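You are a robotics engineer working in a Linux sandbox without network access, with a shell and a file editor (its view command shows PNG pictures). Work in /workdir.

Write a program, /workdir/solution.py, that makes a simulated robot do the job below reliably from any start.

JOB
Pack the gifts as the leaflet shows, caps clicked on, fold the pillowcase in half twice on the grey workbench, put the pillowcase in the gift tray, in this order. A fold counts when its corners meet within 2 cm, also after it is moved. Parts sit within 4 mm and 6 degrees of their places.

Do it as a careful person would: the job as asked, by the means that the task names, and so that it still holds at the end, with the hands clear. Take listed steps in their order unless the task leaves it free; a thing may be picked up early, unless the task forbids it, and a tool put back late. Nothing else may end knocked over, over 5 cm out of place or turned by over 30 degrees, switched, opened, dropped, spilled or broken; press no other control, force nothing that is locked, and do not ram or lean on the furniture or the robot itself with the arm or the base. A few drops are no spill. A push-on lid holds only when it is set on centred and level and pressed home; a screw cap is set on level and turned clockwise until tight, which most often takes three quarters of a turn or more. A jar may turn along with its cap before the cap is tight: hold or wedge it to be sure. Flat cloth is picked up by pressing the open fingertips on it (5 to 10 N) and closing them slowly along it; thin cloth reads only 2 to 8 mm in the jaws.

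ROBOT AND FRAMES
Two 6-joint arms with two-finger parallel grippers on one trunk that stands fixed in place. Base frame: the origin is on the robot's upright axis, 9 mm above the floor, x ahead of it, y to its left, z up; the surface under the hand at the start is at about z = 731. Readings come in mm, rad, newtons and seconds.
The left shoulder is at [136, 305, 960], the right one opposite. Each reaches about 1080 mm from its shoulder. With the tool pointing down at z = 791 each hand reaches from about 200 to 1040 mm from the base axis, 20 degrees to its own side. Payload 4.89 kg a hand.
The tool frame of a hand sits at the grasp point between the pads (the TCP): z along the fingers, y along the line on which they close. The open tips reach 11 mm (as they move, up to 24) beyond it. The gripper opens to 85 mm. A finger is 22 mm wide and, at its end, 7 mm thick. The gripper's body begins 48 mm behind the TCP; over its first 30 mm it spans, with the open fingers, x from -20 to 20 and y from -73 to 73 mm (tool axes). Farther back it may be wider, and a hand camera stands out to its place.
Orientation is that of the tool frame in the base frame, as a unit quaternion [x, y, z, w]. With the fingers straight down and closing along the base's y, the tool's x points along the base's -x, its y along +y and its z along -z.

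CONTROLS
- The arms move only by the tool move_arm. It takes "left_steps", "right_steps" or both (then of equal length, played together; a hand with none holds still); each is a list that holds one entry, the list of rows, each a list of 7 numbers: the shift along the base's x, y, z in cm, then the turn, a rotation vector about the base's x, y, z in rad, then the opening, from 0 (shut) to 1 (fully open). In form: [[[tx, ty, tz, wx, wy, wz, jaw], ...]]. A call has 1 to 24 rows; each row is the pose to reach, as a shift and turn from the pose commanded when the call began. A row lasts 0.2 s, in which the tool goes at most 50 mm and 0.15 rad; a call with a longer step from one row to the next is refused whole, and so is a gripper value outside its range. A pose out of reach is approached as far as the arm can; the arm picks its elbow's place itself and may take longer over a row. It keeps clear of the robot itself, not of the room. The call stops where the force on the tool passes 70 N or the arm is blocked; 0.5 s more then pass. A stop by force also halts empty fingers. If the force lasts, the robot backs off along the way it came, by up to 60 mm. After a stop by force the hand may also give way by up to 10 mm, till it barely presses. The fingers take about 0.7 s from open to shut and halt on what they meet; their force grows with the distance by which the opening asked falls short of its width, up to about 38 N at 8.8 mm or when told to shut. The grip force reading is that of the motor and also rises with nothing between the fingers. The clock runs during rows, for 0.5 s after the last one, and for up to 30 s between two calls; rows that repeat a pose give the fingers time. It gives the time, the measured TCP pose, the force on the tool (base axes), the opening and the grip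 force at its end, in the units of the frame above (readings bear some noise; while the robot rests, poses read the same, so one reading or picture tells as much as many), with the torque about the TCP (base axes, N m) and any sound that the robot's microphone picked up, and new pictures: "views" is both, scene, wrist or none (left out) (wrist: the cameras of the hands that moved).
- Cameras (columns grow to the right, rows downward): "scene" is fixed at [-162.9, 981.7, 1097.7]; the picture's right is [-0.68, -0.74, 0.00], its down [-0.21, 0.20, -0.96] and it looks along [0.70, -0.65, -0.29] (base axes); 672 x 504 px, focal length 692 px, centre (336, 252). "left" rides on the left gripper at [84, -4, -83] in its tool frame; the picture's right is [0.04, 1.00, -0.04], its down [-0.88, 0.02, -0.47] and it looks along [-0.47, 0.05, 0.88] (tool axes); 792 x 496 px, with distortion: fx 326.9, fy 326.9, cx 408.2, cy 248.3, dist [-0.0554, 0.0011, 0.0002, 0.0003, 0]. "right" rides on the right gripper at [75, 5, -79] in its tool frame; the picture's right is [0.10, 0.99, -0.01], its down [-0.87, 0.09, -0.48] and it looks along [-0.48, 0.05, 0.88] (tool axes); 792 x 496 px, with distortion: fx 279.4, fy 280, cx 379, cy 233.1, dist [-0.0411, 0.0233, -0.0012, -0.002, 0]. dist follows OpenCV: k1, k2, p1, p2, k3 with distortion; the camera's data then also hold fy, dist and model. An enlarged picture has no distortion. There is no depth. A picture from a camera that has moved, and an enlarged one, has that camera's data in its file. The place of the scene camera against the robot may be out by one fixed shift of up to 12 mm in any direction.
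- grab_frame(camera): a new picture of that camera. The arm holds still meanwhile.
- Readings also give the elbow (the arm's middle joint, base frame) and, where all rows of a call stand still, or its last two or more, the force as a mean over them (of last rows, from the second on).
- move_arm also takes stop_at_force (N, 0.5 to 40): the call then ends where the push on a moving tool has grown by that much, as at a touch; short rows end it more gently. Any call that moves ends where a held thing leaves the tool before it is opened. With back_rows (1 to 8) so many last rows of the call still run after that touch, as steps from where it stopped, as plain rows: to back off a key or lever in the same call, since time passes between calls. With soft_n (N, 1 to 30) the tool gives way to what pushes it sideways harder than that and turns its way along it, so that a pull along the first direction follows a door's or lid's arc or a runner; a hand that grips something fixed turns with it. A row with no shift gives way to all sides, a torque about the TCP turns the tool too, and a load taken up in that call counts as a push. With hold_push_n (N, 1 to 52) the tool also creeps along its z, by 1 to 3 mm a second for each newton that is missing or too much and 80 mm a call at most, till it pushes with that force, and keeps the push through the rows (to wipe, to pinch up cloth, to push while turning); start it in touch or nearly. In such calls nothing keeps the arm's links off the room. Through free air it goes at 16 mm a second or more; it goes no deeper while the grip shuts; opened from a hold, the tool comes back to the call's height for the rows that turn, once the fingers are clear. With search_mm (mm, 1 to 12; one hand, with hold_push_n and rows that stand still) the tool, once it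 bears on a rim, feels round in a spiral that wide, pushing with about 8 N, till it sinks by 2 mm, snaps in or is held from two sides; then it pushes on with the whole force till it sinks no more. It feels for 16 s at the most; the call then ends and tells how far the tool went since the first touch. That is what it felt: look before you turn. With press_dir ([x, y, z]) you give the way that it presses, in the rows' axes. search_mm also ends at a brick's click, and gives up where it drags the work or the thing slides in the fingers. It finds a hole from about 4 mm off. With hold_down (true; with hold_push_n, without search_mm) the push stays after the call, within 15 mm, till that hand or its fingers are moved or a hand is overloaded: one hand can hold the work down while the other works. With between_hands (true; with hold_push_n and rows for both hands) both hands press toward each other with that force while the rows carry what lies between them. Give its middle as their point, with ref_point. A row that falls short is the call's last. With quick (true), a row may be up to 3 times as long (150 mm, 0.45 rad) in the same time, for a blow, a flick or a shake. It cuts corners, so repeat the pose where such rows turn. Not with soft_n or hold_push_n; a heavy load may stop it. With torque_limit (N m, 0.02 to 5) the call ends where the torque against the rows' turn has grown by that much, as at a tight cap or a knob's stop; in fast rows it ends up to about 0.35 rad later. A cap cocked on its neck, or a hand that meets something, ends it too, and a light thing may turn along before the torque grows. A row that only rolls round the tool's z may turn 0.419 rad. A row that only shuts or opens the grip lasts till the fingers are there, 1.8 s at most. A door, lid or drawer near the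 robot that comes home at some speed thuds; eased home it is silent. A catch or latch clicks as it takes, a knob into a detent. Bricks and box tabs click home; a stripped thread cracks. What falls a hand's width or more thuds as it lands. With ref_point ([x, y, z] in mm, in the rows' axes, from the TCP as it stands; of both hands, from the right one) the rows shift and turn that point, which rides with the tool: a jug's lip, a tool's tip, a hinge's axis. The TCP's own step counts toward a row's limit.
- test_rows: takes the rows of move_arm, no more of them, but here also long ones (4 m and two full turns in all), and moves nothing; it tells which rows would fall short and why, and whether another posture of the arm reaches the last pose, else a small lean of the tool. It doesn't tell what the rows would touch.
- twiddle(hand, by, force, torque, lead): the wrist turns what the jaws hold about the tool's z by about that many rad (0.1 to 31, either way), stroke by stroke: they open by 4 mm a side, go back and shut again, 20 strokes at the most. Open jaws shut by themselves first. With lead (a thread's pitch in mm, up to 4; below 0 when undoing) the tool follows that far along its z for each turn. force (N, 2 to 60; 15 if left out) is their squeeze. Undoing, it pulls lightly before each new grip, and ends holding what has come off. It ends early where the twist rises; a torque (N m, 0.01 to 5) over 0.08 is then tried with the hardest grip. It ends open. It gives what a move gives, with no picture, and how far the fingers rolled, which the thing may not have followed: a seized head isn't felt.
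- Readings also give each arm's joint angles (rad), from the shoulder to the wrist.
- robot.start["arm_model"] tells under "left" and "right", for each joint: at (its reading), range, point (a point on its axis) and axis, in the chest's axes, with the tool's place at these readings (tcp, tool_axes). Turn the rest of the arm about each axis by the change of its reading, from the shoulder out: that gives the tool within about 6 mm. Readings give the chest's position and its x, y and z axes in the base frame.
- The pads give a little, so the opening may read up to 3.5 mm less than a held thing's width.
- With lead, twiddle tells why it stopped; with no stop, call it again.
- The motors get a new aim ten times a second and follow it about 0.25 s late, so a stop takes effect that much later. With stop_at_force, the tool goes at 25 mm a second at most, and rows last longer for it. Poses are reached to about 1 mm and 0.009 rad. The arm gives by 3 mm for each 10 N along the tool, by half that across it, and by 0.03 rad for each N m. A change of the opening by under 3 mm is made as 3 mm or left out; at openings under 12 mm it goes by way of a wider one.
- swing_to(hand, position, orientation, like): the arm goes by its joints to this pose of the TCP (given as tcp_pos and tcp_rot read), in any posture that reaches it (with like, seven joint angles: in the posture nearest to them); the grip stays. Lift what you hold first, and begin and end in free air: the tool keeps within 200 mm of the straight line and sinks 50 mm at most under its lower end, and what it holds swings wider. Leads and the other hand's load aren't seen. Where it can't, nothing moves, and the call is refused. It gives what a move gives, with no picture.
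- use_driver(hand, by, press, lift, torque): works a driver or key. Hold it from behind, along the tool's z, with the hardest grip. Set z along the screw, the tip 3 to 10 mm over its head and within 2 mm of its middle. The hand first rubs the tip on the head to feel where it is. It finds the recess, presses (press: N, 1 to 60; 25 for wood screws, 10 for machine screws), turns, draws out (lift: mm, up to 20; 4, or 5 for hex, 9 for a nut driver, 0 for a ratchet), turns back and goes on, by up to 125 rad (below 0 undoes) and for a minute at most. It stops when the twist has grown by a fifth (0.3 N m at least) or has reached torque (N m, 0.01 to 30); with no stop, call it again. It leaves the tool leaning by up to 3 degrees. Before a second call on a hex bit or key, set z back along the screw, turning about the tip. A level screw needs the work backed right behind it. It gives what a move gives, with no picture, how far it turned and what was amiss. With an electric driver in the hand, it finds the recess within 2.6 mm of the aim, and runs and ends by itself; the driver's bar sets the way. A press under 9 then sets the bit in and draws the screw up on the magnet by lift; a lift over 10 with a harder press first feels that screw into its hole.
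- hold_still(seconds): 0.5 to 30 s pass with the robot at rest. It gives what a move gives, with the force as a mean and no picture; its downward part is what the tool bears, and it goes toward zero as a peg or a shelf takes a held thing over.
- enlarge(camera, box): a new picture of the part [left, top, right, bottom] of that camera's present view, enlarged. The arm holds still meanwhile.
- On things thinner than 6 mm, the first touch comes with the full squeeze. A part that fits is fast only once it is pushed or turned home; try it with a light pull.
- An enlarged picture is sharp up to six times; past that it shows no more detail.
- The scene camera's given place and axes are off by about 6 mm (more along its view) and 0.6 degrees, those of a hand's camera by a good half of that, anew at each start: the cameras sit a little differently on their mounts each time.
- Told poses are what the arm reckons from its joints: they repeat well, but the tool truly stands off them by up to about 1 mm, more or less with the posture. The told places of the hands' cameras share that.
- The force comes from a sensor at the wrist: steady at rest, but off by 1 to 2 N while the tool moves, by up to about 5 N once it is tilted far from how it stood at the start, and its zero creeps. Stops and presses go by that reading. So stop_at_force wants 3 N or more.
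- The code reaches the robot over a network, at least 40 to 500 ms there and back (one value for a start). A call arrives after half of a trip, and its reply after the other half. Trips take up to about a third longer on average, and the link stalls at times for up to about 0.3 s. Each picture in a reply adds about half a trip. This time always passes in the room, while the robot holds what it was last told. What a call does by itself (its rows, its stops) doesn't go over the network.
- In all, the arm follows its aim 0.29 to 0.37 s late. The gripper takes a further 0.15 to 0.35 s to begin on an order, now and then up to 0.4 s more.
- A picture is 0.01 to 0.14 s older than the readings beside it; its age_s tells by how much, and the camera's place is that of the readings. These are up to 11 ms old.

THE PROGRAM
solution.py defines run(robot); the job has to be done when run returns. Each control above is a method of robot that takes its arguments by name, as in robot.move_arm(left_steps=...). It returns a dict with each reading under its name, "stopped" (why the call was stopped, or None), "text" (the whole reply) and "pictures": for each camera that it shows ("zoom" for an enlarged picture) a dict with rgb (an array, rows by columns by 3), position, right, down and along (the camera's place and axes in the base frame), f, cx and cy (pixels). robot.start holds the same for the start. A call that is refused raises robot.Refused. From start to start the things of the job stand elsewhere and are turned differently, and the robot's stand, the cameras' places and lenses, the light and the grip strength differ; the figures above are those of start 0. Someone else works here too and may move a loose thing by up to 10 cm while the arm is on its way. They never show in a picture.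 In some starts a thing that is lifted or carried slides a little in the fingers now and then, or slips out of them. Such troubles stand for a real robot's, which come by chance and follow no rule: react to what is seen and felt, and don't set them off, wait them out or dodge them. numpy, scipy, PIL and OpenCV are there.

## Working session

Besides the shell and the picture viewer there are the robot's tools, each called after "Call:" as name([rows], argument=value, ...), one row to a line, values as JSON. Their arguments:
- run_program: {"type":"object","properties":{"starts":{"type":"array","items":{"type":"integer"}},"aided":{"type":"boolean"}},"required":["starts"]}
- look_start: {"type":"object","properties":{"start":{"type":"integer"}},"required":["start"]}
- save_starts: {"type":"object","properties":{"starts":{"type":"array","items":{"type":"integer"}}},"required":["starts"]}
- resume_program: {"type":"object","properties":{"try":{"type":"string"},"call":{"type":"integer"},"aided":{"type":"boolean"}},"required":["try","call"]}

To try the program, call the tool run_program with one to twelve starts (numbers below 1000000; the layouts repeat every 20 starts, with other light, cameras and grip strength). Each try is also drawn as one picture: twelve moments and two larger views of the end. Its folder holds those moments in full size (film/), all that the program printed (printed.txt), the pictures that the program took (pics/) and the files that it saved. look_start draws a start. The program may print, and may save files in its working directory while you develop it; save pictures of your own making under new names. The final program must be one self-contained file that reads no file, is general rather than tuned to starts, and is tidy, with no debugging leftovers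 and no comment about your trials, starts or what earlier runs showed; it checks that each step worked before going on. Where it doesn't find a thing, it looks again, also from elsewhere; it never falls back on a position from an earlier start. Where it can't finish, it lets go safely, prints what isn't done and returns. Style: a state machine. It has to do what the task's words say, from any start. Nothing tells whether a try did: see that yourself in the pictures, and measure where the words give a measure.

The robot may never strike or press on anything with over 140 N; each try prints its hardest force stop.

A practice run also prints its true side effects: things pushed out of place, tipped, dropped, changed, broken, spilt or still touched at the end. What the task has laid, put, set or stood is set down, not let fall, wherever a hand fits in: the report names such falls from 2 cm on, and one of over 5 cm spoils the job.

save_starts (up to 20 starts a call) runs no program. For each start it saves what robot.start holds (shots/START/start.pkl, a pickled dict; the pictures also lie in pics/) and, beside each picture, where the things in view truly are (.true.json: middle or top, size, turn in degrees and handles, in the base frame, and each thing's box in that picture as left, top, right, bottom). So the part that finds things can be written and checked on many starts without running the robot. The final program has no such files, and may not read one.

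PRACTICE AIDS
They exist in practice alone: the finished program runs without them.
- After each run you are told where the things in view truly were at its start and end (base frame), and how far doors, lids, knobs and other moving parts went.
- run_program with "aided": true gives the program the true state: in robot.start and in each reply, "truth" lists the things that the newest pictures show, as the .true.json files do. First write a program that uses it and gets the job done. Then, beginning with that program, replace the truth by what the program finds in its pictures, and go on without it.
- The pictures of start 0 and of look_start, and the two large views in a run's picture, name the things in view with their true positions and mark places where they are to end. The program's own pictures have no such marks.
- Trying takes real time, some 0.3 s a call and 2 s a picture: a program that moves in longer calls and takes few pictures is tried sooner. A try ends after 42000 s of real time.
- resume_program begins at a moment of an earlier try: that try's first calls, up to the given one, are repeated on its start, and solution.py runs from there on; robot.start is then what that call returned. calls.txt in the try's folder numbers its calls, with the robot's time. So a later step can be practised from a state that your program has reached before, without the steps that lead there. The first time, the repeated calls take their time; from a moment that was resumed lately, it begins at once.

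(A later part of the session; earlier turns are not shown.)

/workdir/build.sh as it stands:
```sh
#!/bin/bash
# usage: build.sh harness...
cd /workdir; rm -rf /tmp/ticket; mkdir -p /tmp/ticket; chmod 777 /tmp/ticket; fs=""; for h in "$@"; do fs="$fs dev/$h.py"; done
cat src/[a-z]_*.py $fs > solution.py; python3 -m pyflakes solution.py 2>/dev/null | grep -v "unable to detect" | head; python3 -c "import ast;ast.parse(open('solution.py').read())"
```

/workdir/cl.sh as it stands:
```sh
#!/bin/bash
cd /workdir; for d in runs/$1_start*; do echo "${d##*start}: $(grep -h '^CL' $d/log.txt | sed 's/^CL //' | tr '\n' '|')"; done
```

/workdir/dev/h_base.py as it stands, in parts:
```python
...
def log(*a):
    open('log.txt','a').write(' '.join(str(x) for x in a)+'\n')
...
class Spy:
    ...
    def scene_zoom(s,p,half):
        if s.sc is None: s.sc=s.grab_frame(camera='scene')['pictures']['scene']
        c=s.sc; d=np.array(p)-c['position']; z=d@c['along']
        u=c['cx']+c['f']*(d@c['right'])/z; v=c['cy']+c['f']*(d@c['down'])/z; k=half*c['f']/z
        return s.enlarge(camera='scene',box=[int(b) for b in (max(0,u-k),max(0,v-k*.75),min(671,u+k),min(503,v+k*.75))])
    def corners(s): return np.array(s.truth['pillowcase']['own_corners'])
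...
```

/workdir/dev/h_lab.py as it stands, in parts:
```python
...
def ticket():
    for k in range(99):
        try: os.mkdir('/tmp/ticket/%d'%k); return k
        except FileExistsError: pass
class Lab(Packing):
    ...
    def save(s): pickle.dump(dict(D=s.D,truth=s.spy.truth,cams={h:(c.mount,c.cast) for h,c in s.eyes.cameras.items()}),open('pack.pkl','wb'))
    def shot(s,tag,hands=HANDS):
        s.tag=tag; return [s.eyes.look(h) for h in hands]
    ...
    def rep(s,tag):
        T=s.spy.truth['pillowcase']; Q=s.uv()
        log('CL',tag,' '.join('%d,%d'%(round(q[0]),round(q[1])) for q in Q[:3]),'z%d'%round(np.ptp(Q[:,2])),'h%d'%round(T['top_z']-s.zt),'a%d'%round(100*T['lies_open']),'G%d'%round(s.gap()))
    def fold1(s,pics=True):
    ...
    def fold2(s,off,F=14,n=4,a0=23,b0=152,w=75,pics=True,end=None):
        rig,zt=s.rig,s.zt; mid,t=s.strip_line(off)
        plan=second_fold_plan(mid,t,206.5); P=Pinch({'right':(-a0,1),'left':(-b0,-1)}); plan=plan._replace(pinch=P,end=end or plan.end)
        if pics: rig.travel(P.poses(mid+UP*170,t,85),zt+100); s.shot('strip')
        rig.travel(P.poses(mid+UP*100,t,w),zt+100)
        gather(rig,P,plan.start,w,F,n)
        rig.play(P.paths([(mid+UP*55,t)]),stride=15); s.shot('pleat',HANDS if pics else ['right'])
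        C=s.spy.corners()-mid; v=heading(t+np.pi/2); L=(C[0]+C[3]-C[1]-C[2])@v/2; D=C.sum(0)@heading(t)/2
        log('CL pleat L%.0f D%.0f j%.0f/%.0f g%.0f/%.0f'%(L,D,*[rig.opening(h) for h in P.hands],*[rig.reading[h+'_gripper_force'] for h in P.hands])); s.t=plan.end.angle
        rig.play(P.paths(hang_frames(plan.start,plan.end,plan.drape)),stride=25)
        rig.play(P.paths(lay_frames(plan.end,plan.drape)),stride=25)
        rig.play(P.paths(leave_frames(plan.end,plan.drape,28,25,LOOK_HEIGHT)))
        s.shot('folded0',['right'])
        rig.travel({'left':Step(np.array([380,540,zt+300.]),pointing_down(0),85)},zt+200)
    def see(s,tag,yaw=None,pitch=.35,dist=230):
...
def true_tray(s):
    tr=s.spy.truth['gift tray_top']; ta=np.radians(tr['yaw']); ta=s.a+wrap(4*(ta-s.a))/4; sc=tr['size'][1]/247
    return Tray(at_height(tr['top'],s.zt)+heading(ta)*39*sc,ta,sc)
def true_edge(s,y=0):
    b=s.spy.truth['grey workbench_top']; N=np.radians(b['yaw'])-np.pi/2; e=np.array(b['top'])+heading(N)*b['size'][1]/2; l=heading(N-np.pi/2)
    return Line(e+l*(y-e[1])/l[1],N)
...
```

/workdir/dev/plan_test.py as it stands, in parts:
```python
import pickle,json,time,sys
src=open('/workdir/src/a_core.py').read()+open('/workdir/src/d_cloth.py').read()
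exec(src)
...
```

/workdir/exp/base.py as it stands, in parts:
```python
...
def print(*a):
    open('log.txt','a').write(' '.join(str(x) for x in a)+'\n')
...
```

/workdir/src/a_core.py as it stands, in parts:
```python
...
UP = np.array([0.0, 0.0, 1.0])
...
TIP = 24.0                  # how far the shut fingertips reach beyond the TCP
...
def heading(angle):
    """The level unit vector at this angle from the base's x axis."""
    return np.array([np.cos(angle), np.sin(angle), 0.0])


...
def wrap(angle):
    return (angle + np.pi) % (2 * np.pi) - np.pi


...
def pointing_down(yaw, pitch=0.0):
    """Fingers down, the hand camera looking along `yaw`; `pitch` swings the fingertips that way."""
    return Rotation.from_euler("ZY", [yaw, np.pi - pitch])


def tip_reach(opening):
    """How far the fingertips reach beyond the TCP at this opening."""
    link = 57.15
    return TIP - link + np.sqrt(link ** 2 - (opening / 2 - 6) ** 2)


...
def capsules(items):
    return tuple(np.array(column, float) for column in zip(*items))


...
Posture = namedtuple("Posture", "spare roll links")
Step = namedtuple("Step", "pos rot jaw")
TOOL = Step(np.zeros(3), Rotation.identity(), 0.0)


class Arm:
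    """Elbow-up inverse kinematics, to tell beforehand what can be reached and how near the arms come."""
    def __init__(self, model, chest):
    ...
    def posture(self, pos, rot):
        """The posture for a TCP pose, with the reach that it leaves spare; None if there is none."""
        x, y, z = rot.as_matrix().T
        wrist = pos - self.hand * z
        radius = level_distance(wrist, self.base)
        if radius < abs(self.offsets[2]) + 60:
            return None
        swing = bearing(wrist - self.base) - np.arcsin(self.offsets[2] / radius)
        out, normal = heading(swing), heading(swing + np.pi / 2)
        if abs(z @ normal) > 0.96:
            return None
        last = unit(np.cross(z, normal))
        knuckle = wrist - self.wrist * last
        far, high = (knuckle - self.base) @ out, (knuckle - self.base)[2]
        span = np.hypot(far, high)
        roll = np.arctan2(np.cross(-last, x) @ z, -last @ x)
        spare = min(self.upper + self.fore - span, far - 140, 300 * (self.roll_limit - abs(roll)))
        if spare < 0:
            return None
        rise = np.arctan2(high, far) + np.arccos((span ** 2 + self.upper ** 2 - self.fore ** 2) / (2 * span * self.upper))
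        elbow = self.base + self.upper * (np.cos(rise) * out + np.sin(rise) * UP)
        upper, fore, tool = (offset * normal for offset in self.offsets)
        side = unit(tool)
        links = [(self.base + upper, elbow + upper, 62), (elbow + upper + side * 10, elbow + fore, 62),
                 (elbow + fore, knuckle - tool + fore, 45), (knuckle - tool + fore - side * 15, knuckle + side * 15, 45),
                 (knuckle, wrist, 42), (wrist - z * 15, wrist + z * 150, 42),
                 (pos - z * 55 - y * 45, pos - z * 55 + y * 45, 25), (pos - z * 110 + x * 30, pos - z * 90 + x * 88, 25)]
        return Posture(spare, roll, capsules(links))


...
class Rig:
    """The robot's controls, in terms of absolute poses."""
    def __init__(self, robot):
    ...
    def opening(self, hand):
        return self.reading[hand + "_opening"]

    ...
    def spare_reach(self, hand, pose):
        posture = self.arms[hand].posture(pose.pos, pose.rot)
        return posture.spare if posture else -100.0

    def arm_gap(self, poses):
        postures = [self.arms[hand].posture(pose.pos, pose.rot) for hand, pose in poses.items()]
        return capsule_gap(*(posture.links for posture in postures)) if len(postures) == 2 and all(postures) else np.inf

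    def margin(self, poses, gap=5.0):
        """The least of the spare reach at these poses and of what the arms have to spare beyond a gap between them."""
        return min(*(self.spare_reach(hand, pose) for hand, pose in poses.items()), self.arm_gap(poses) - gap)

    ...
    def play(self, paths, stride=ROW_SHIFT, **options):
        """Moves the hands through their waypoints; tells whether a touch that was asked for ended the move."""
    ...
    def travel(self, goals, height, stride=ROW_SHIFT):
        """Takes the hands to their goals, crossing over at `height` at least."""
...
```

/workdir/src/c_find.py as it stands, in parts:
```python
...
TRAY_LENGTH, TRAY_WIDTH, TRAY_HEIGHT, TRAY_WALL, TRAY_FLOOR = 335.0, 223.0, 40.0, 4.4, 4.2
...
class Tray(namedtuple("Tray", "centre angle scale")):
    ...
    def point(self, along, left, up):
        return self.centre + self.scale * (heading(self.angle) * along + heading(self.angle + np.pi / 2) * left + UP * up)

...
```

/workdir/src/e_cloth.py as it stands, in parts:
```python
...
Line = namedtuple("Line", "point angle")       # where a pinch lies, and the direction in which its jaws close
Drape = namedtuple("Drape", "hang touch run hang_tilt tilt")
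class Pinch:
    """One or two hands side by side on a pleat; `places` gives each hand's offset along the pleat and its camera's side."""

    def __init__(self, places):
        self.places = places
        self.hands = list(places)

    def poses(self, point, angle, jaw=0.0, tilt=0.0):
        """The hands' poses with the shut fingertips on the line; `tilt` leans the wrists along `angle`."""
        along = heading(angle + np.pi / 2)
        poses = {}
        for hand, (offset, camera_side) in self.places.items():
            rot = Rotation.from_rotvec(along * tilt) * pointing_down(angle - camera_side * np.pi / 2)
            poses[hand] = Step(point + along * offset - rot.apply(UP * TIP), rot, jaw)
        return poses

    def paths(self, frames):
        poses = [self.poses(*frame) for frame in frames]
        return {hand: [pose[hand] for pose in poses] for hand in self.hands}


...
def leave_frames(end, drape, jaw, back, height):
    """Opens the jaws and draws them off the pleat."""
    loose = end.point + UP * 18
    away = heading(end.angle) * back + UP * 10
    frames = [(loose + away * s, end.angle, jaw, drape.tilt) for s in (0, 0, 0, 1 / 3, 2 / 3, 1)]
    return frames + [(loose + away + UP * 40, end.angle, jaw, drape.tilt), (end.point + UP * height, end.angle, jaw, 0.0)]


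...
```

Call:
run_program(starts=[0,1,2,3,5,7,8,11,13,14,15,17], aided=true)

```text
start 0: the program ran to its end; ended at 108 s after 37 calls; force stops 0; side effects: gt case is still touched; picture: runs/037_start0/film.png
truly, at the start (base frame, mm): pillow mist bottle middle [692.0, 629.0, 791.0], turned -49.0 degrees; sleep balm jar middle [500.0, 507.0, 761.0], turned 4.0 degrees; lavender oil bottle middle [606.0, 560.0, 779.0], turned 139.0 degrees; white spray cap middle [718.0, 522.0, 753.0], turned -111.0 degrees; balm lid middle [599.0, 443.0, 747.0], turned 126.0 degrees; pillowcase middle [688.0, 191.0, 731.0], its own corners [[452.0, 298.0, 732.0], [520.0, 4.0, 732.0], [914.0, 90.0, 733.0], [846.0, 383.0, 732.0]], 100% lying open; grey workbench top [865.0, 203.0, 731.0], turned -76.0 degrees; gift tray top [715.0, -178.0, 735.0], turned -76.0 degrees; small gift board middle [616.0, 522.0, 735.0], turned -65.0 degrees
truly, at the end (base frame, mm): pillow mist bottle middle [692.0, 629.0, 791.0], turned -49.0 degrees; sleep balm jar middle [500.0, 507.0, 761.0], turned 4.0 degrees; lavender oil bottle middle [606.0, 560.0, 779.0], turned 139.0 degrees; white spray cap middle [718.0, 522.0, 753.0], turned -111.0 degrees; balm lid middle [599.0, 443.0, 747.0], turned 126.0 degrees; pillowcase middle [555.0, -50.0, 745.0], its own corners [[633.0, -72.0, 784.0], [632.0, -76.0, 781.0], [631.0, -92.0, 774.0], [619.0, -78.0, 785.0]], 20% lying open; grey workbench top [865.0, 203.0, 731.0], turned -76.0 degrees; gift tray top [715.0, -178.0, 735.0], turned -76.0 degrees; gift tray middle [753.0, -169.0, 751.0], turned -76.0 degrees; small gift board middle [616.0, 522.0, 735.0], turned -65.0 degrees

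start 1: the program ran to its end; ended at 119 s after 44 calls; force stops 0; side effects: none; picture: runs/037_start1/film.png
truly, at the start (base frame, mm): pillow mist bottle middle [639.0, 324.0, 788.0], turned 152.0 degrees; sleep balm jar middle [489.0, 311.0, 761.0], turned -63.0 degrees; lavender oil bottle middle [625.0, 209.0, 777.0], turned -41.0 degrees; white spray cap middle [753.0, 229.0, 753.0], turned 15.0 degrees; balm lid middle [709.0, 295.0, 747.0], turned -1.0 degrees; pillowcase middle [638.0, -65.0, 732.0], its own corners [[434.0, 94.0, 732.0], [431.0, -208.0, 732.0], [833.0, -218.0, 733.0], [837.0, 84.0, 732.0]], 100% lying open; grey workbench top [812.0, -96.0, 731.0], turned -90.0 degrees; gift tray top [579.0, -430.0, 735.0], turned -90.0 degrees; small gift board middle [622.0, 269.0, 735.0], turned -110.0 degrees; gift tray middle [616.0, -430.0, 750.0], turned -90.0 degrees; gift set leaflet middle [1009.0, -68.0, 858.0], turned -85.0 degrees
truly, at the end (base frame, mm): pillow mist bottle middle [639.0, 324.0, 788.0], turned 152.0 degrees; sleep balm jar middle [489.0, 311.0, 761.0], turned -63.0 degrees; lavender oil bottle middle [625.0, 209.0, 777.0], turned -41.0 degrees; white spray cap middle [753.0, 229.0, 753.0], turned 15.0 degrees; balm lid middle [709.0, 295.0, 747.0], turned -1.0 degrees; pillowcase middle [627.0, -396.0, 756.0], its own corners [[666.0, -302.0, 758.0], [663.0, -317.0, 761.0], [669.0, -330.0, 761.0], [634.0, -295.0, 764.0]], 18% lying open; grey workbench top [812.0, -96.0, 731.0], turned -90.0 degrees; gift tray top [579.0, -430.0, 735.0], turned -90.0 degrees; gift tray middle [616.0, -430.0, 750.0], turned -90.0 degrees

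start 2: the program ran to its end; ended at 127 s after 44 calls; force stops 0; side effects: none; picture: runs/037_start2/film.png
truly, at the start (base frame, mm): pillow mist bottle middle [635.0, 298.0, 797.0], turned -36.0 degrees; sleep balm jar middle [423.0, 363.0, 765.0], turned 90.0 degrees; lavender oil bottle middle [471.0, 255.0, 786.0], turned 107.0 degrees; white spray cap middle [612.0, 198.0, 761.0], turned 61.0 degrees; balm lid middle [395.0, 218.0, 755.0], turned -38.0 degrees; pillowcase middle [519.0, -63.0, 740.0], its own corners [[335.0, 120.0, 740.0], [295.0, -179.0, 740.0], [694.0, -237.0, 741.0], [734.0, 61.0, 740.0]], 100% lying open; grey workbench top [688.0, -114.0, 739.0], turned -97.0 degrees; gift tray top [415.0, -418.0, 743.0], turned -97.0 degrees; gift set leaflet middle [905.0, -176.0, 870.0], turned -117.0 degrees; small gift board middle [497.0, 267.0, 743.0], turned -97.0 degrees; gift tray middle [453.0, -423.0, 758.0], turned -97.0 degrees
truly, at the end (base frame, mm): pillow mist bottle middle [635.0, 298.0, 797.0], turned -36.0 degrees; sleep balm jar middle [423.0, 363.0, 765.0], turned 90.0 degrees; lavender oil bottle middle [471.0, 255.0, 786.0], turned 107.0 degrees; white spray cap middle [612.0, 198.0, 761.0], turned 61.0 degrees; balm lid middle [395.0, 218.0, 755.0], turned -38.0 degrees; pillowcase middle [465.0, -371.0, 762.0], its own corners [[504.0, -291.0, 761.0], [521.0, -288.0, 774.0], [530.0, -285.0, 773.0], [467.0, -294.0, 756.0]], 17% lying open; grey workbench top [688.0, -114.0, 739.0], turned -97.0 degrees; gift tray top [415.0, -418.0, 743.0], turned -97.0 degrees; gift tray middle [453.0, -423.0, 758.0], turned -97.0 degrees; small gift board middle [497.0, 267.0, 743.0], turned -97.0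 degrees

start 3: the program ran to its end; ended at 130 s after 44 calls; force stops 0; side effects: none; picture: runs/037_start3/film.png
truly, at the start (base frame, mm): pillow mist bottle middle [657.0, 317.0, 798.0], turned -26.0 degrees; sleep balm jar middle [437.0, 303.0, 767.0], turned 163.0 degrees; lavender oil bottle middle [507.0, 359.0, 786.0], turned -45.0 degrees; white spray cap middle [639.0, 359.0, 758.0], turned -110.0 degrees; balm lid middle [490.0, 230.0, 752.0], turned 162.0 degrees; pillowcase middle [558.0, -12.0, 737.0], its own corners [[353.0, 146.0, 737.0], [351.0, -156.0, 737.0], [754.0, -163.0, 738.0], [756.0, 138.0, 737.0]], 100% lying open; grey workbench top [732.0, -41.0, 736.0], turned -90.0 degrees; gift tray top [497.0, -377.0, 740.0], turned -90.0 degrees; small gift board middle [562.0, 317.0, 740.0], turned -63.0 degrees; gift tray middle [539.0, -377.0, 757.0], turned -90.0 degrees
truly, at the end (base frame, mm): pillow mist bottle middle [657.0, 317.0, 798.0], turned -26.0 degrees; sleep balm jar middle [437.0, 303.0, 767.0], turned 163.0 degrees; lavender oil bottle middle [507.0, 359.0, 786.0], turned -45.0 degrees; white spray cap middle [639.0, 359.0, 758.0], turned -110.0 degrees; balm lid middle [490.0, 230.0, 752.0], turned 162.0 degrees; pillowcase middle [382.0, -74.0, 747.0], its own corners [[456.0, -154.0, 738.0], [452.0, -145.0, 738.0], [449.0, -146.0, 737.0], [442.0, -152.0, 744.0]], 20% lying open; grey workbench top [732.0, -41.0, 736.0], turned -90.0 degrees; gift tray top [497.0, -377.0, 740.0], turned -90.0 degrees; gift tray middle [539.0, -377.0, 757.0], turned -90.0 degrees; small gift board middle [562.0, 317.0, 740.0], turned -63.0 degrees

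start 5: the program ran to its end; ended at 137 s after 44 calls; force stops 0; side effects: none; picture: runs/037_start5/film.png
truly, at the start (base frame, mm): pillow mist bottle middle [761.0, 227.0, 813.0], turned 27.0 degrees; sleep balm jar middle [575.0, 310.0, 781.0], turned -104.0 degrees; lavender oil bottle middle [538.0, 277.0, 800.0], turned -2.0 degrees; white spray cap middle [668.0, 425.0, 762.0], turned -10.0 degrees; balm lid middle [750.0, 346.0, 765.0], turned -46.0 degrees; pillowcase middle [643.0, -9.0, 749.0], its own corners [[462.0, 176.0, 749.0], [418.0, -122.0, 749.0], [815.0, -187.0, 751.0], [860.0, 111.0, 749.0]], 100% lying open; grey workbench top [811.0, -63.0, 748.0], turned -98.0 degrees; gift tray top [529.0, -362.0, 753.0], turned -98.0 degrees; small gift board middle [652.0, 311.0, 752.0], turned -101.0 degrees; gift tray middle [572.0, -368.0, 770.0], turned -98.0 degrees
truly, at the end (base frame, mm): pillow mist bottle middle [761.0, 227.0, 813.0], turned 27.0 degrees; sleep balm jar middle [575.0, 310.0, 781.0], turned -104.0 degrees; lavender oil bottle middle [538.0, 277.0, 800.0], turned -2.0 degrees; white spray cap middle [668.0, 425.0, 762.0], turned -10.0 degrees; balm lid middle [750.0, 346.0, 765.0], turned -46.0 degrees; pillowcase middle [455.0, -78.0, 765.0], its own corners [[490.0, -167.0, 749.0], [473.0, -152.0, 749.0], [461.0, -151.0, 749.0], [493.0, -164.0, 751.0]], 17% lying open; grey workbench top [811.0, -63.0, 748.0], turned -98.0 degrees; gift tray top [529.0, -362.0, 753.0], turned -98.0 degrees; gift tray middle [572.0, -368.0, 770.0], turned -98.0 degrees

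start 7: the program ran to its end; ended at 125 s after 44 calls; force stops 0; side effects: none; picture: runs/037_start7/film.png
truly, at the start (base frame, mm): pillow mist bottle middle [569.0, 178.0, 799.0], turned -91.0 degrees; sleep balm jar middle [641.0, 262.0, 775.0], turned 179.0 degrees; lavender oil bottle middle [754.0, 289.0, 793.0], turned 111.0 degrees; white spray cap middle [703.0, 269.0, 766.0], turned -61.0 degrees; balm lid middle [818.0, 185.0, 759.0], turned -177.0 degrees; pillowcase middle [695.0, -99.0, 744.0], its own corners [[519.0, 90.0, 744.0], [468.0, -207.0, 744.0], [864.0, -280.0, 745.0], [915.0, 17.0, 744.0]], 100% lying open; grey workbench top [862.0, -156.0, 743.0], turned -99.0 degrees; gift tray top [575.0, -449.0, 747.0], turned -99.0 degrees; small gift board middle [769.0, 232.0, 747.0], turned -91.0 degrees; gift tray middle [617.0, -456.0, 764.0], turned -99.0 degrees
truly, at the end (base frame, mm): pillow mist bottle middle [569.0, 178.0, 799.0], turned -91.0 degrees; sleep balm jar middle [641.0, 262.0, 775.0], turned 179.0 degrees; lavender oil bottle middle [754.0, 289.0, 793.0], turned 111.0 degrees; white spray cap middle [703.0, 269.0, 766.0], turned -61.0 degrees; balm lid middle [818.0, 185.0, 759.0], turned -177.0 degrees; pillowcase middle [639.0, -438.0, 764.0], its own corners [[713.0, -361.0, 748.0], [677.0, -354.0, 748.0], [671.0, -364.0, 748.0], [721.0, -372.0, 767.0]], 18% lying open; grey workbench top [862.0, -156.0, 743.0], turned -99.0 degrees; gift tray top [575.0, -449.0, 747.0], turned -99.0 degrees; gift tray middle [617.0, -456.0, 764.0], turned -99.0 degrees; gift set leaflet middle [1030.0, -405.0, 882.0], turned -90.0 degrees

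start 8: the program ran to its end; ended at 108 s after 43 calls; force stops 0; side effects: none; picture: runs/037_start8/film.png
truly, at the start (base frame, mm): pillow mist bottle middle [598.0, 461.0, 810.0], turned 132.0 degrees; sleep balm jar middle [416.0, 514.0, 777.0], turned -55.0 degrees; lavender oil bottle middle [451.0, 429.0, 798.0], turned -88.0 degrees; white spray cap middle [553.0, 418.0, 772.0], turned -125.0 degrees; balm lid middle [656.0, 378.0, 766.0], turned 75.0 degrees; pillowcase middle [612.0, 130.0, 750.0], its own corners [[399.0, 278.0, 750.0], [412.0, -23.0, 750.0], [815.0, -11.0, 752.0], [802.0, 290.0, 750.0]], 100% lying open; grey workbench top [787.0, 110.0, 750.0], turned -87.0 degrees; gift tray top [570.0, -237.0, 753.0], turned -87.0 degrees; small gift board middle [560.0, 448.0, 754.0], turned -95.0 degrees; gift tray middle [610.0, -235.0, 769.0], turned -87.0 degrees
truly, at the end (base frame, mm): pillow mist bottle middle [598.0, 461.0, 810.0], turned 132.0 degrees; sleep balm jar middle [416.0, 514.0, 777.0], turned -55.0 degrees; lavender oil bottle middle [451.0, 429.0, 798.0], turned -88.0 degrees; white spray cap middle [553.0, 418.0, 772.0], turned -125.0 degrees; balm lid middle [656.0, 378.0, 766.0], turned 75.0 degrees; pillowcase middle [612.0, -217.0, 775.0], its own corners [[615.0, -138.0, 754.0], [607.0, -163.0, 755.0], [624.0, -168.0, 754.0], [617.0, -139.0, 755.0]], 15% lying open; grey workbench top [787.0, 110.0, 750.0], turned -87.0 degrees; gift tray top [570.0, -237.0, 753.0], turned -87.0 degrees; gift tray middle [610.0, -235.0, 769.0], turned -87.0 degrees; small gift board middle [560.0, 448.0, 754.0], turned -95.0 degrees

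start 11: the program ran to its end; ended at 123 s after 44 calls; force stops 0; side effects: none; picture: runs/037_start11/film.png
truly, at the start (base frame, mm): pillow mist bottle middle [687.0, 474.0, 788.0], turned 19.0 degrees; sleep balm jar middle [471.0, 454.0, 760.0], turned -93.0 degrees; lavender oil bottle middle [604.0, 486.0, 777.0], turned 39.0 degrees; white spray cap middle [451.0, 379.0, 752.0], turned -112.0 degrees; balm lid middle [565.0, 427.0, 747.0], turned -178.0 degrees; pillowcase middle [686.0, 133.0, 731.0], its own corners [[451.0, 242.0, 731.0], [515.0, -52.0, 731.0], [910.0, 28.0, 733.0], [846.0, 323.0, 731.0]], 100% lying open; grey workbench top [862.0, 142.0, 731.0], turned -77.0 degrees; gift tray top [709.0, -236.0, 734.0], turned -77.0 degrees; small gift board middle [577.0, 457.0, 735.0], turned -77.0 degrees; gift tray middle [746.0, -228.0, 749.0], turned -77.0 degrees
truly, at the end (base frame, mm): pillow mist bottle middle [687.0, 474.0, 788.0], turned 19.0 degrees; sleep balm jar middle [471.0, 454.0, 760.0], turned -93.0 degrees; lavender oil bottle middle [604.0, 486.0, 777.0], turned 39.0 degrees; white spray cap middle [451.0, 379.0, 752.0], turned -112.0 degrees; balm lid middle [565.0, 427.0, 747.0], turned -178.0 degrees; pillowcase middle [751.0, -208.0, 756.0], its own corners [[741.0, -105.0, 782.0], [745.0, -107.0, 778.0], [731.0, -108.0, 771.0], [759.0, -109.0, 776.0]], 18% lying open; grey workbench top [862.0, 142.0, 731.0], turned -77.0 degrees; gift tray top [709.0, -236.0, 734.0], turned -77.0 degrees; gift tray middle [746.0, -228.0, 749.0], turned -77.0 degrees; small gift board middle [577.0, 457.0, 735.0], turned -77.0 degrees

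start 13: the program ran to its end; ended at 120 s after 43 calls; force stops 0; side effects: none; picture: runs/037_start13/film.png
truly, at the start (base frame, mm): pillow mist bottle middle [616.0, 467.0, 796.0], turned 94.0 degrees; sleep balm jar middle [378.0, 436.0, 765.0], turned -8.0 degrees; lavender oil bottle middle [450.0, 527.0, 784.0], turned -128.0 degrees; white spray cap middle [457.0, 462.0, 756.0], turned -153.0 degrees; balm lid middle [496.0, 393.0, 746.0], turned -2.0 degrees; pillowcase middle [614.0, 148.0, 734.0], its own corners [[378.0, 253.0, 734.0], [448.0, -41.0, 734.0], [841.0, 48.0, 735.0], [771.0, 341.0, 734.0]], 100% lying open; grey workbench top [791.0, 161.0, 733.0], turned -76.0 degrees; gift tray top [641.0, -221.0, 737.0], turned -76.0 degrees; small gift board middle [493.0, 489.0, 737.0], turned -68.0 degrees; gift tray middle [682.0, -211.0, 754.0], turned -76.0 degrees
truly, at the end (base frame, mm): pillow mist bottle middle [616.0, 467.0, 796.0], turned 94.0 degrees; sleep balm jar middle [378.0, 436.0, 765.0], turned -8.0 degrees; lavender oil bottle middle [450.0, 527.0, 784.0], turned -128.0 degrees; white spray cap middle [457.0, 462.0, 756.0], turned -153.0 degrees; balm lid middle [496.0, 393.0, 746.0], turned -2.0 degrees; pillowcase middle [667.0, -142.0, 765.0], its own corners [[650.0, -41.0, 787.0], [598.0, -83.0, 744.0], [604.0, -89.0, 743.0], [679.0, -70.0, 800.0]], 20% lying open; grey workbench top [791.0, 161.0, 733.0], turned -76.0 degrees; gift tray top [641.0, -221.0, 737.0], turned -76.0 degrees; gift tray middle [682.0, -211.0, 754.0], turned -76.0 degrees; small gift board middle [493.0, 489.0, 737.0], turned -68.0 degrees

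start 14: the program ran to its end; ended at 122 s after 44 calls; force stops 0; side effects: none; picture: runs/037_start14/film.png
truly, at the start (base frame, mm): pillow mist bottle middle [717.0, 475.0, 809.0], turned 6.0 degrees; sleep balm jar middle [439.0, 389.0, 776.0], turned 74.0 degrees; lavender oil bottle middle [626.0, 459.0, 797.0], turned 33.0 degrees; white spray cap middle [514.0, 507.0, 772.0], turned -22.0 degrees; balm lid middle [444.0, 532.0, 766.0], turned -106.0 degrees; pillowcase middle [692.0, 160.0, 750.0], its own corners [[456.0, 266.0, 750.0], [524.0, -27.0, 750.0], [917.0, 59.0, 752.0], [849.0, 353.0, 750.0]], 100% lying open; grey workbench top [868.0, 172.0, 750.0], turned -76.0 degrees; gift tray top [720.0, -208.0, 753.0], turned -76.0 degrees; small gift board middle [574.0, 502.0, 754.0], turned -77.0 degrees; gift tray middle [758.0, -199.0, 769.0], turned -76.0 degrees
truly, at the end (base frame, mm): pillow mist bottle middle [717.0, 475.0, 809.0], turned 6.0 degrees; sleep balm jar middle [439.0, 389.0, 776.0], turned 74.0 degrees; lavender oil bottle middle [626.0, 459.0, 797.0], turned 33.0 degrees; white spray cap middle [514.0, 507.0, 772.0], turned -22.0 degrees; balm lid middle [444.0, 532.0, 766.0], turned -106.0 degrees; pillowcase middle [752.0, -152.0, 774.0], its own corners [[742.0, -60.0, 781.0], [734.0, -60.0, 767.0], [722.0, -69.0, 773.0], [784.0, -61.0, 783.0]], 19% lying open; grey workbench top [868.0, 172.0, 750.0], turned -76.0 degrees; gift tray top [720.0, -208.0, 753.0], turned -76.0 degrees; gift tray middle [758.0, -199.0, 769.0], turned -76.0 degrees; small gift board middle [574.0, 502.0, 754.0], turned -77.0 degrees

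start 15: the program ran to its end; ended at 113 s after 44 calls; force stops 0; side effects: none; picture: runs/037_start15/film.png
truly, at the start (base frame, mm): pillow mist bottle middle [499.0, 318.0, 779.0], turned 36.0 degrees; sleep balm jar middle [786.0, 440.0, 751.0], turned -68.0 degrees; lavender oil bottle middle [582.0, 460.0, 776.0], turned -146.0 degrees; white spray cap middle [630.0, 378.0, 752.0], turned -155.0 degrees; balm lid middle [707.0, 410.0, 746.0], turned 17.0 degrees; pillowcase middle [627.0, 47.0, 731.0], its own corners [[441.0, 227.0, 731.0], [406.0, -73.0, 731.0], [805.0, -124.0, 733.0], [840.0, 175.0, 731.0]], 100% lying open; grey workbench top [797.0, -1.0, 731.0], turned -96.0 degrees; gift tray top [531.0, -309.0, 734.0], turned -96.0 degrees; small gift board middle [637.0, 389.0, 735.0], turned -109.0 degrees; gift tray middle [567.0, -313.0, 749.0], turned -96.0 degrees
truly, at the end (base frame, mm): pillow mist bottle middle [499.0, 318.0, 779.0], turned 36.0 degrees; sleep balm jar middle [786.0, 440.0, 751.0], turned -68.0 degrees; lavender oil bottle middle [582.0, 460.0, 776.0], turned -146.0 degrees; white spray cap middle [630.0, 378.0, 752.0], turned -155.0 degrees; balm lid middle [707.0, 410.0, 746.0], turned 17.0 degrees; pillowcase middle [596.0, -303.0, 754.0], its own corners [[666.0, -216.0, 775.0], [653.0, -218.0, 773.0], [646.0, -215.0, 774.0], [666.0, -228.0, 770.0]], 21% lying open; grey workbench top [797.0, -1.0, 731.0], turned -96.0 degrees; gift tray top [531.0, -309.0, 734.0], turned -96.0 degrees; gift tray middle [567.0, -313.0, 749.0], turned -96.0 degrees; small gift board middle [637.0, 389.0, 735.0], turned -109.0 degrees

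start 17: the program ran to its end; ended at 114 s after 44 calls; force stops 0; side effects: none; picture: runs/037_start17/film.png
truly, at the start (base frame, mm): pillow mist bottle middle [664.0, 523.0, 754.0], turned 122.0 degrees; sleep balm jar middle [415.0, 399.0, 766.0], turned 150.0 degrees; lavender oil bottle middle [636.0, 381.0, 776.0], turned 119.0 degrees; white spray cap middle [501.0, 461.0, 758.0], turned 21.0 degrees; balm lid middle [451.0, 310.0, 751.0], turned -104.0 degrees; pillowcase middle [603.0, 79.0, 735.0], its own corners [[378.0, 207.0, 736.0], [419.0, -92.0, 736.0], [818.0, -43.0, 737.0], [778.0, 256.0, 736.0]], 100% lying open; grey workbench top [780.0, 75.0, 735.0], turned -82.0 degrees; gift tray top [594.0, -291.0, 739.0], turned -82.0 degrees; small gift board middle [494.0, 405.0, 739.0], turned -60.0 degrees; gift tray middle [635.0, -285.0, 755.0], turned -82.0 degrees; gift set leaflet middle [1017.0, -106.0, 862.0], turned -73.0 degrees
truly, at the end (base frame, mm): pillow mist bottle middle [664.0, 523.0, 754.0], turned 122.0 degrees; sleep balm jar middle [415.0, 399.0, 766.0], turned 150.0 degrees; lavender oil bottle middle [636.0, 381.0, 776.0], turned 119.0 degrees; white spray cap middle [501.0, 461.0, 758.0], turned 21.0 degrees; balm lid middle [451.0, 310.0, 751.0], turned -104.0 degrees; pillowcase middle [630.0, -258.0, 762.0], its own corners [[614.0, -177.0, 740.0], [625.0, -187.0, 740.0], [628.0, -233.0, 740.0], [649.0, -156.0, 781.0]], 21% lying open; grey workbench top [780.0, 75.0, 735.0], turned -82.0 degrees; gift tray top [594.0, -291.0, 739.0], turned -82.0 degrees; gift tray middle [635.0, -285.0, 755.0], turned -82.0 degrees; small gift board middle [494.0, 405.0, 739.0], turned -60.0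 degrees
```

```bash
cd /workdir && ./cl.sh 037
```

```text
0: 12 scoop 0.5 0.5|pleat L-2 D10 j4/3 g37/38|f2 15,0 6,7 -1,14 z5 h16 a26 G22|j13/34|> 15,-2 13,1 8,17 z10 h55 a20 G23|[9,-107,2 0,81,7 -101,|sl|EXC Slipped('what was held slipped out of the fingers') 1727|
1: 0 drag 0 0.2|pleat L-5 D6 j4/3 g41/8|f2 15,-2 6,1 -1,5 z5 h32 a27 G18|j4/25|> -14,1 -19,-7 -37,-6 z0 h40 a19 G37|[12,63,-3 3,-75,23 -10|j4/41|> -7,32 -22,29 -35,35 z6 h54 a18 G50|
11: 12 scoop -0.4 0.2|pleat L-4 D5 j4/3 g43/42|f2 14,-3 6,4 2,9 z6 h32 a27 G17|j9/4|> 17,-3 17,-6 -3,-8 z7 h30 a23 G22|[26,76,-4 26,-111,4 -9|j5/26|> 8,-17 5,-13 7,-27 z11 h51 a18 G28|
13: 0 drag 0.5 0.5|pleat L-4 D7 j5/3 g6/20|f2 12,-2 7,3 0,9 z6 h32 a27 G17|j11/19|> 12,-11 -10,-11 -26,2 z9 h39 a21 G40|[29,-70,-15 21,75,3 -7|j3/4|> 35,-21 7,-82 0,-77 z57 h76 a20 G99|
14: 0 drag -0.4 0.2|pleat L-6 D6 j5/4 g21/7|f2 15,0 6,5 -5,10 z6 h34 a26 G22|j4/20|> 13,-2 6,-4 -5,-5 z11 h72 a20 G18|[12,78,12 -8,-90,61 -1|j6/9|> 11,-41 13,-48 7,-62 z16 h53 a19 G63|
15: 12 pin 0 0.2|pleat L-0 D7 j4/4 g40/14|f2 13,-3 7,-15 1,-10 z6 h28 a26 G17|j10/38|> 13,-3 9,-16 5,-12 z7 h26 a25 G20|[52,-105,-3 23,83,-24 |j6/29|> 12,-1 9,-14 11,-21 z5 h49 a21 G24|
17: 0 pin 0 0.2|pleat L-4 D7 j4/9 g26/20|f2 11,-2 5,-5 0,-2 z6 h37 a27 G13|j9/25|> 12,1 4,-9 -68,0 z7 h40 a26 G80|[20,-100,17 17,84,14 -|j7/20|> -16,-38 -27,-28 -73,-32 z41 h71 a21 G90|
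2: 12 pin -0.4 0.2|pleat L-3 D3 j5/3 g24/24|f2 16,-3 6,-1 -5,8 z5 h26 a26 G23|j13/23|> 17,-4 7,-16 -6,-12 z1 h40 a22 G24|[30,58,-12 4,-103,4 -1|j4/23|> 7,36 13,53 17,61 z18 h63 a17 G66|
3: 0 pin 0.5 0.5|pleat L6 D14 j5/3 g25/25|f2 15,0 12,-1 7,7 z5 h28 a27 G15|j4/24|> 14,2 10,-7 7,-6 z7 h45 a20 G15|[20,73,5 5,-61,16 -109|j0/19|> -2,14 7,10 6,7 z7 h44 a20 G15|
5: 0 pin -0.4 0.2|pleat L-3 D5 j4/3 g34/12|f2 14,1 5,-1 -2,10 z5 h33 a27 G19|j4/33|> -3,3 -21,-9 -33,-8 z2 h56 a17 G35|[16,-31,18 15,52,-2 -9|j0/26|> -3,-3 9,-21 8,-33 z2 h56 a17 G35|
7: 12 scoop 0 0.2|pleat L-4 D6 j4/3 g30/30|f2 14,-3 7,5 1,9 z6 h31 a27 G17|j6/26|> 13,-1 8,2 5,3 z6 h37 a22 G13|[35,67,-19 32,-102,4 -|j8/17|> 10,-10 11,-46 0,-51 z19 h53 a18 G54|
8: 12 pin 0.5 0.5|pleat L5 D12 j4/3 g42/42|f2 16,1 10,-13 3,-4 z6 h37 a25 G16|j5/41|> 9,0 -7,0 -17,0 z13 h43 a20 G26|[37,-87,7 23,81,7 -86,|j5/41|> 1,-2 -23,-11 -29,5 z1 h61 a15 G31|
```

```bash
cd /workdir && python3 - <<'E'
p='src/a_core.py'; s=open(p).read()
s=s.replace("""        spare = min(self.upper + self.fore - span, far - 140, 300""","""        spare = min(self.upper + self.fore - span, radius - NEAREST_WRIST, far - 130, 300""")
s=s.replace("""        return Posture(spare, roll, capsules(links))""","""        starts, ends, radii = links = capsules(links)
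        over_shelf = np.maximum(np.stack([starts, ends])[:, 3:, ::2] - SHELF_CORNER, 0)
        spare = min(spare, 3 * (np.linalg.norm(over_shelf, axis=-1) - radii[3:]).min())
        return Posture(spare, roll, links) if spare > 0 else None""")
s=s.replace("""TOOL = Step(np.zeros(3), Rotation.identity(), 0.0)
""","""TOOL = Step(np.zeros(3), Rotation.identity(), 0.0)
NEAREST_WRIST = 277.0           # how near a wrist can come to the axis of its arm's base
SHELF_CORNER = (168.0, 814.0)   # the front and the top of the shelf that carries the arms
""")
open(p,'w').write(s)
p='src/e_cloth.py'; s=open(p).read()
s=s.replace("""    def __init__(self, places):
        self.places = places
""","""    def __init__(self, places, splay=0.0):
        self.places, self.splay = places, splay
""")
s=s.replace("pointing_down(angle - camera_side * np.pi / 2)","pointing_down(angle - camera_side * np.pi / 2, self.splay)")
open(p,'w').write(s)
E
cat > dev/reach2.py <<'E'
import pickle,json,glob,sys
src=''.join(open(f).read() for f in sorted(glob.glob('/workdir/src/[a-z]_*.py'))); exec(src)
np.set_printoptions(precision=0,suppress=True,linewidth=200)
class R: pass
def load(k):
    r=R(); r.start=pickle.load(open(f'/workdir/shots/{k}/start.pkl','rb')); T={}
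    for f in glob.glob(f'/workdir/shots/{k}/pics/*.true.json'):
        d=json.load(open(f)); d=d if isinstance(d,list) else d.get('things') or list(d.values())[0]
        for t in d: T[t['name']+('_top' if 'top' in t else '')]=t
    return Rig(r),T
LAY={0:(688,191,14),1:(638,-65,0),2:(519,-63,-7),3:(558,-12,0),4:(576,43,1),5:(643,-9,-8),6:(600,-94,-11),7:(695,-99,-9),8:(612,130,3),9:(689,-140,-14),10:(609,-26,-8),11:(686,133,13),12:(602,-167,-14),13:(614,148,14),14:(692,160,14),15:(627,47,-6),16:(607,-11,-10),17:(603,79,8),18:(545,12,1),19:(576,67,5)}
r=R(); r.start=pickle.load(open('/workdir/shots/0/start.pkl','rb')); rig=Rig(r)
if __name__=='__main__':
  for splay in (0,.25,.45):
    P=Pinch({'right':(-30,1),'left':(-155,-1)},splay); print('splay',splay)
    rows={}
    for k,(x,y,a) in LAY.items():
        a=np.radians(a); c=np.array([x,y,735.]); A,L=heading(a),heading(a+np.pi/2); N=a+np.pi
        tr=c-A*17-L*368
        def m(fr):
            p=P.poses(*fr); return [rig.spare_reach(h,p[h]) for h in p]+[min(rig.arm_gap(p),99)]
        for tl in (.3,.5):
            rows.setdefault(f'end{tl}',[]).append(min(m((tr-L*97-A*55+UP*18,N,0,tl))))
            rows.setdefault(f'beg{tl}',[]).append(min(m((tr-L*97+A*35+UP*180,N,0,tl))))
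        for tl in (.5,.7):
            b=max((min(m((c-A*240+L*(d-97)-UP*10,N,0,tl))),d) for d in range(-100,121,20))
            rows.setdefault(f'edge{tl}',[]).append(b[0]); rows.setdefault(f'  d{tl}',[]).append(b[1])
    for n,v in rows.items(): print('%-8s'%n,' '.join('%4d'%q for q in v))
E
python3 dev/reach2.py
```

```text
splay 0
end0.3     38   17 -100   20   34   38   19   10   40    3   34   36    5   36   37   40   37   33   23   34
beg0.3     39 -100   21   29   37   30 -100 -100   40 -100   34   25 -100   37   35   40   39   36   32   37
end0.5     38   15 -100   16   32   37 -100   28   40   25   14   35 -100   35   37   39 -100   32   16   32
beg0.5     39 -100   17   28   37   39   25 -100   40 -100   37   37 -100   37   38   40   39   36   31   36
edge0.5    41   41   37   41   41   41   41   41   41   41   41   41   41   41   41   41   41   41   41   41
  d0.5    -20  120   80   80   40   80  120   60  -40  -40  -40   20    0   20   60    0   20   20   60   40
edge0.7    41   41    1   41   41   41   41   41   41   41   41   41   41   41   41   41   41   41   41   41
  d0.7   -100  100  100   60  -40  -80  -40  120  -40    0  -20   40   20   20 -100 -100  -60   20    0  -20
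splay 0.25
end0.3     98   73    2   84   98   95   52   56   98   47   65   98   59   98   98   90   42   98   75   98
beg0.3     98    7   88   95   98   77   41 -100   98 -100   82   78 -100   98   87   98   98   98   98   98
end0.5     98   91 -100   39   54   47    6   79   98   71   18   98   19   98   98   43 -100   98   29   88
beg0.5     98   33   42   98   98   98   71   10   98 -100   98   98   17   98   98   98   85   98   98   98
edge0.5    98   77   19   41   46   86   69   98   64   98   65   98   84   93   98   68   64   68   37   52
  d0.5    -80   60   40   20  -40  -20   40   80 -100  120    0  -60  120  -80  -60  -80  -40  -40    0  -40
edge0.7    59 -100 -100 -100 -100    4 -100   69 -100   78 -100   62   11   14   73 -100 -100 -100 -100 -100
  d0.7   -100  120  120  120  120   60  120  120  120  120  120 -100  120 -100 -100  120  120  120  120  120
splay 0.45
end0.3     99   99   26   99   99   99   72   84   99   74   79   99   89   99   99   96   52   99   95   99
beg0.3     99   43   99   99   99   99   74    9   99 -100   99   99   20   99   99   99   99   99   99   99
end0.5     99   99 -100   65   73   62   31   99   99   95   36   99   51   99   99   52    8   99   54   99
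beg0.5     99   67   68   99   99   99   99   37   99   25   99   99   47   99   99   99   97   99   99   99
edge0.5    83   44 -100    1    9   52   43   99   27   99   36   99   44   47   99   40   35   33 -100   15
  d0.5   -100   60  120   20  -40  -20   60  100 -100  120    0  -80  120 -100 -100  -60  -20  -40  120  -40
edge0.7    30 -100 -100 -100 -100 -100 -100   59 -100   48 -100   31 -100 -100   45 -100 -100 -100 -100 -100
  d0.7   -100  120  120  120  120  120  120  120  120  120  120 -100  120  120 -100  120  120  120  120  120
```

```bash
cd /workdir && cat > dev/h_k5.py <<'E'
def tolerant(rig,P,frames,**kw):
    try: rig.play(P.paths(frames),**kw)
    except Slipped: log('CL sl'); rig.play(P.paths(frames[-1:]*2))
def regrip(s,P,e,style,tilt=.55,w=50):
    rig,zt,N=s.rig,s.zt,e.angle; out=heading(N)
    c=out*np.cos(tilt)-UP*np.sin(tilt); k=-out*np.sin(tilt)-UP*np.cos(tilt)
    o=e.point; p=o+out*(-8 if style=='scoop' else style)+UP*(7+10*P.splay)
    def fr(q,j,tl=tilt,sd=1): return (q+sd*c*j/2+k*(TIP-tip_reach(j)),N,j,tl)
    rig.travel(P.poses(*fr(p+UP*100,w+20,.3)),zt+130)
    rig.play(P.paths([fr(p+UP*60,w+20,.4),fr(p+UP*28,w+20,.5)]),stride=20)
    if style=='scoop':
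        q=o+out*5+UP*5
        rig.play(P.paths([fr(q+out*25-UP*20,80,sd=-1),fr(q-UP*15,80,sd=-1),fr(q,70,sd=-1)]),stride=6,stop_at_force=8)
        tolerant(rig,P,[fr(q,j,sd=-1) for j in np.linspace(70,8,11)[1:]]+[(fr(q,8,sd=-1)[0],N,0,tilt)]*3)
    else:
        rig.play(P.paths([fr(p,w)]),stride=5,stop_at_force=10)
        tolerant(rig,P,[fr(p,j) for j in np.linspace(w,13,9)[1:]]+[(fr(p,10)[0]+UP*3,N,0,tilt)]+[(fr(p,8)[0]+UP*6,N,0,tilt)]*3)
    s.spy.scene_zoom(p-heading(N+np.pi/2)*95,140); log('CL j%.0f/%.0f'%tuple(rig.opening(h) for h in P.hands))
    return p
def carry(s,P,p,N,E,tilt=.5,H=185,run=95):
    rig=s.rig; out=heading(N); o=heading(E.angle)
    beg=E.point-o*run+UP*H; top=p+UP*H-out*90; tn=wrap(E.angle-N)
    rig.play(P.paths([(p+UP*45-out*20,N,0,tilt),(p+UP*100-out*50,N,0,tilt)]+[(top+(beg-top)*k,N+tn*k,0,tilt) for k in np.linspace(0,1,5)]),stride=25); s.t+=tn
    low=E.point+UP*15
    fr=[(beg-UP*50+(low-beg+UP*50)*k,E.angle,0,tilt) for k in np.linspace(0,1,16)]
    log('CL m%d'%min(rig.margin(P.poses(*f)) for f in fr))
    rig.play(P.paths(fr[:12])); rig.play(P.paths(fr[12:]),stride=6,stop_at_force=10); s.shot('down'); s.rep('down')
    rig.play(P.paths(leave_frames(E,Drape(0,0,0,tilt,tilt),28,15,200)))
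    s.shot('tray'); s.rep('tray'); s.spy.scene_zoom(E.point-heading(N+np.pi/2)*95,170)
def run(robot):
    s=Lab(robot); rig=s.rig; i=ticket()
    e0=[0,10][i%2]; style=[-8,-2,'scoop'][i//2%3]; lt=[.5,.35][i//6]
    log('CL',e0,style,lt)
    try:
        c0=s.spy.corners().mean(0); s.fold1(False); e=true_edge(s,0); l=heading(e.angle-np.pi/2)
        P=Pinch({'right':(-30,1),'left':(-155,-1)},.3); d0=(c0-e.point)@l
        m,d=max((min(30,rig.margin(P.poses(e.point+l*(d0+d-97)+heading(e.angle)*20,e.angle,50,.55)))-abs(d)/50,d) for d in range(-80,81,20)); e=e._replace(point=e.point+l*(d0+d-97))
        s.fold2(-2,pics=False,end=e._replace(point=e.point+heading(e.angle)*e0)); s.rep('m%d f2'%m)
        p=regrip(s,P,e,style); tr=true_tray(s)
        carry(s,P,p,e.angle,Line(tr.point(-70,0,TRAY_FLOOR)-heading(tr.angle+np.pi/2)*min(93,107*tr.scale-16),tr.angle+np.pi),lt); log('CL s%.2f'%tr.scale)
    except Exception as e: log('CL EXC',repr(e)[:150],traceback.extract_tb(e.__traceback__)[1].lineno)
    finally: s.save()
E
sed -i "s/^        rig.travel({'left':Step(np.array(\[380,540,zt+300.\]),pointing_down(0),85)},zt+200)/        pass/" dev/h_lab.py
./build.sh h_base h_lab h_k5
```

```text
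(no output)
```

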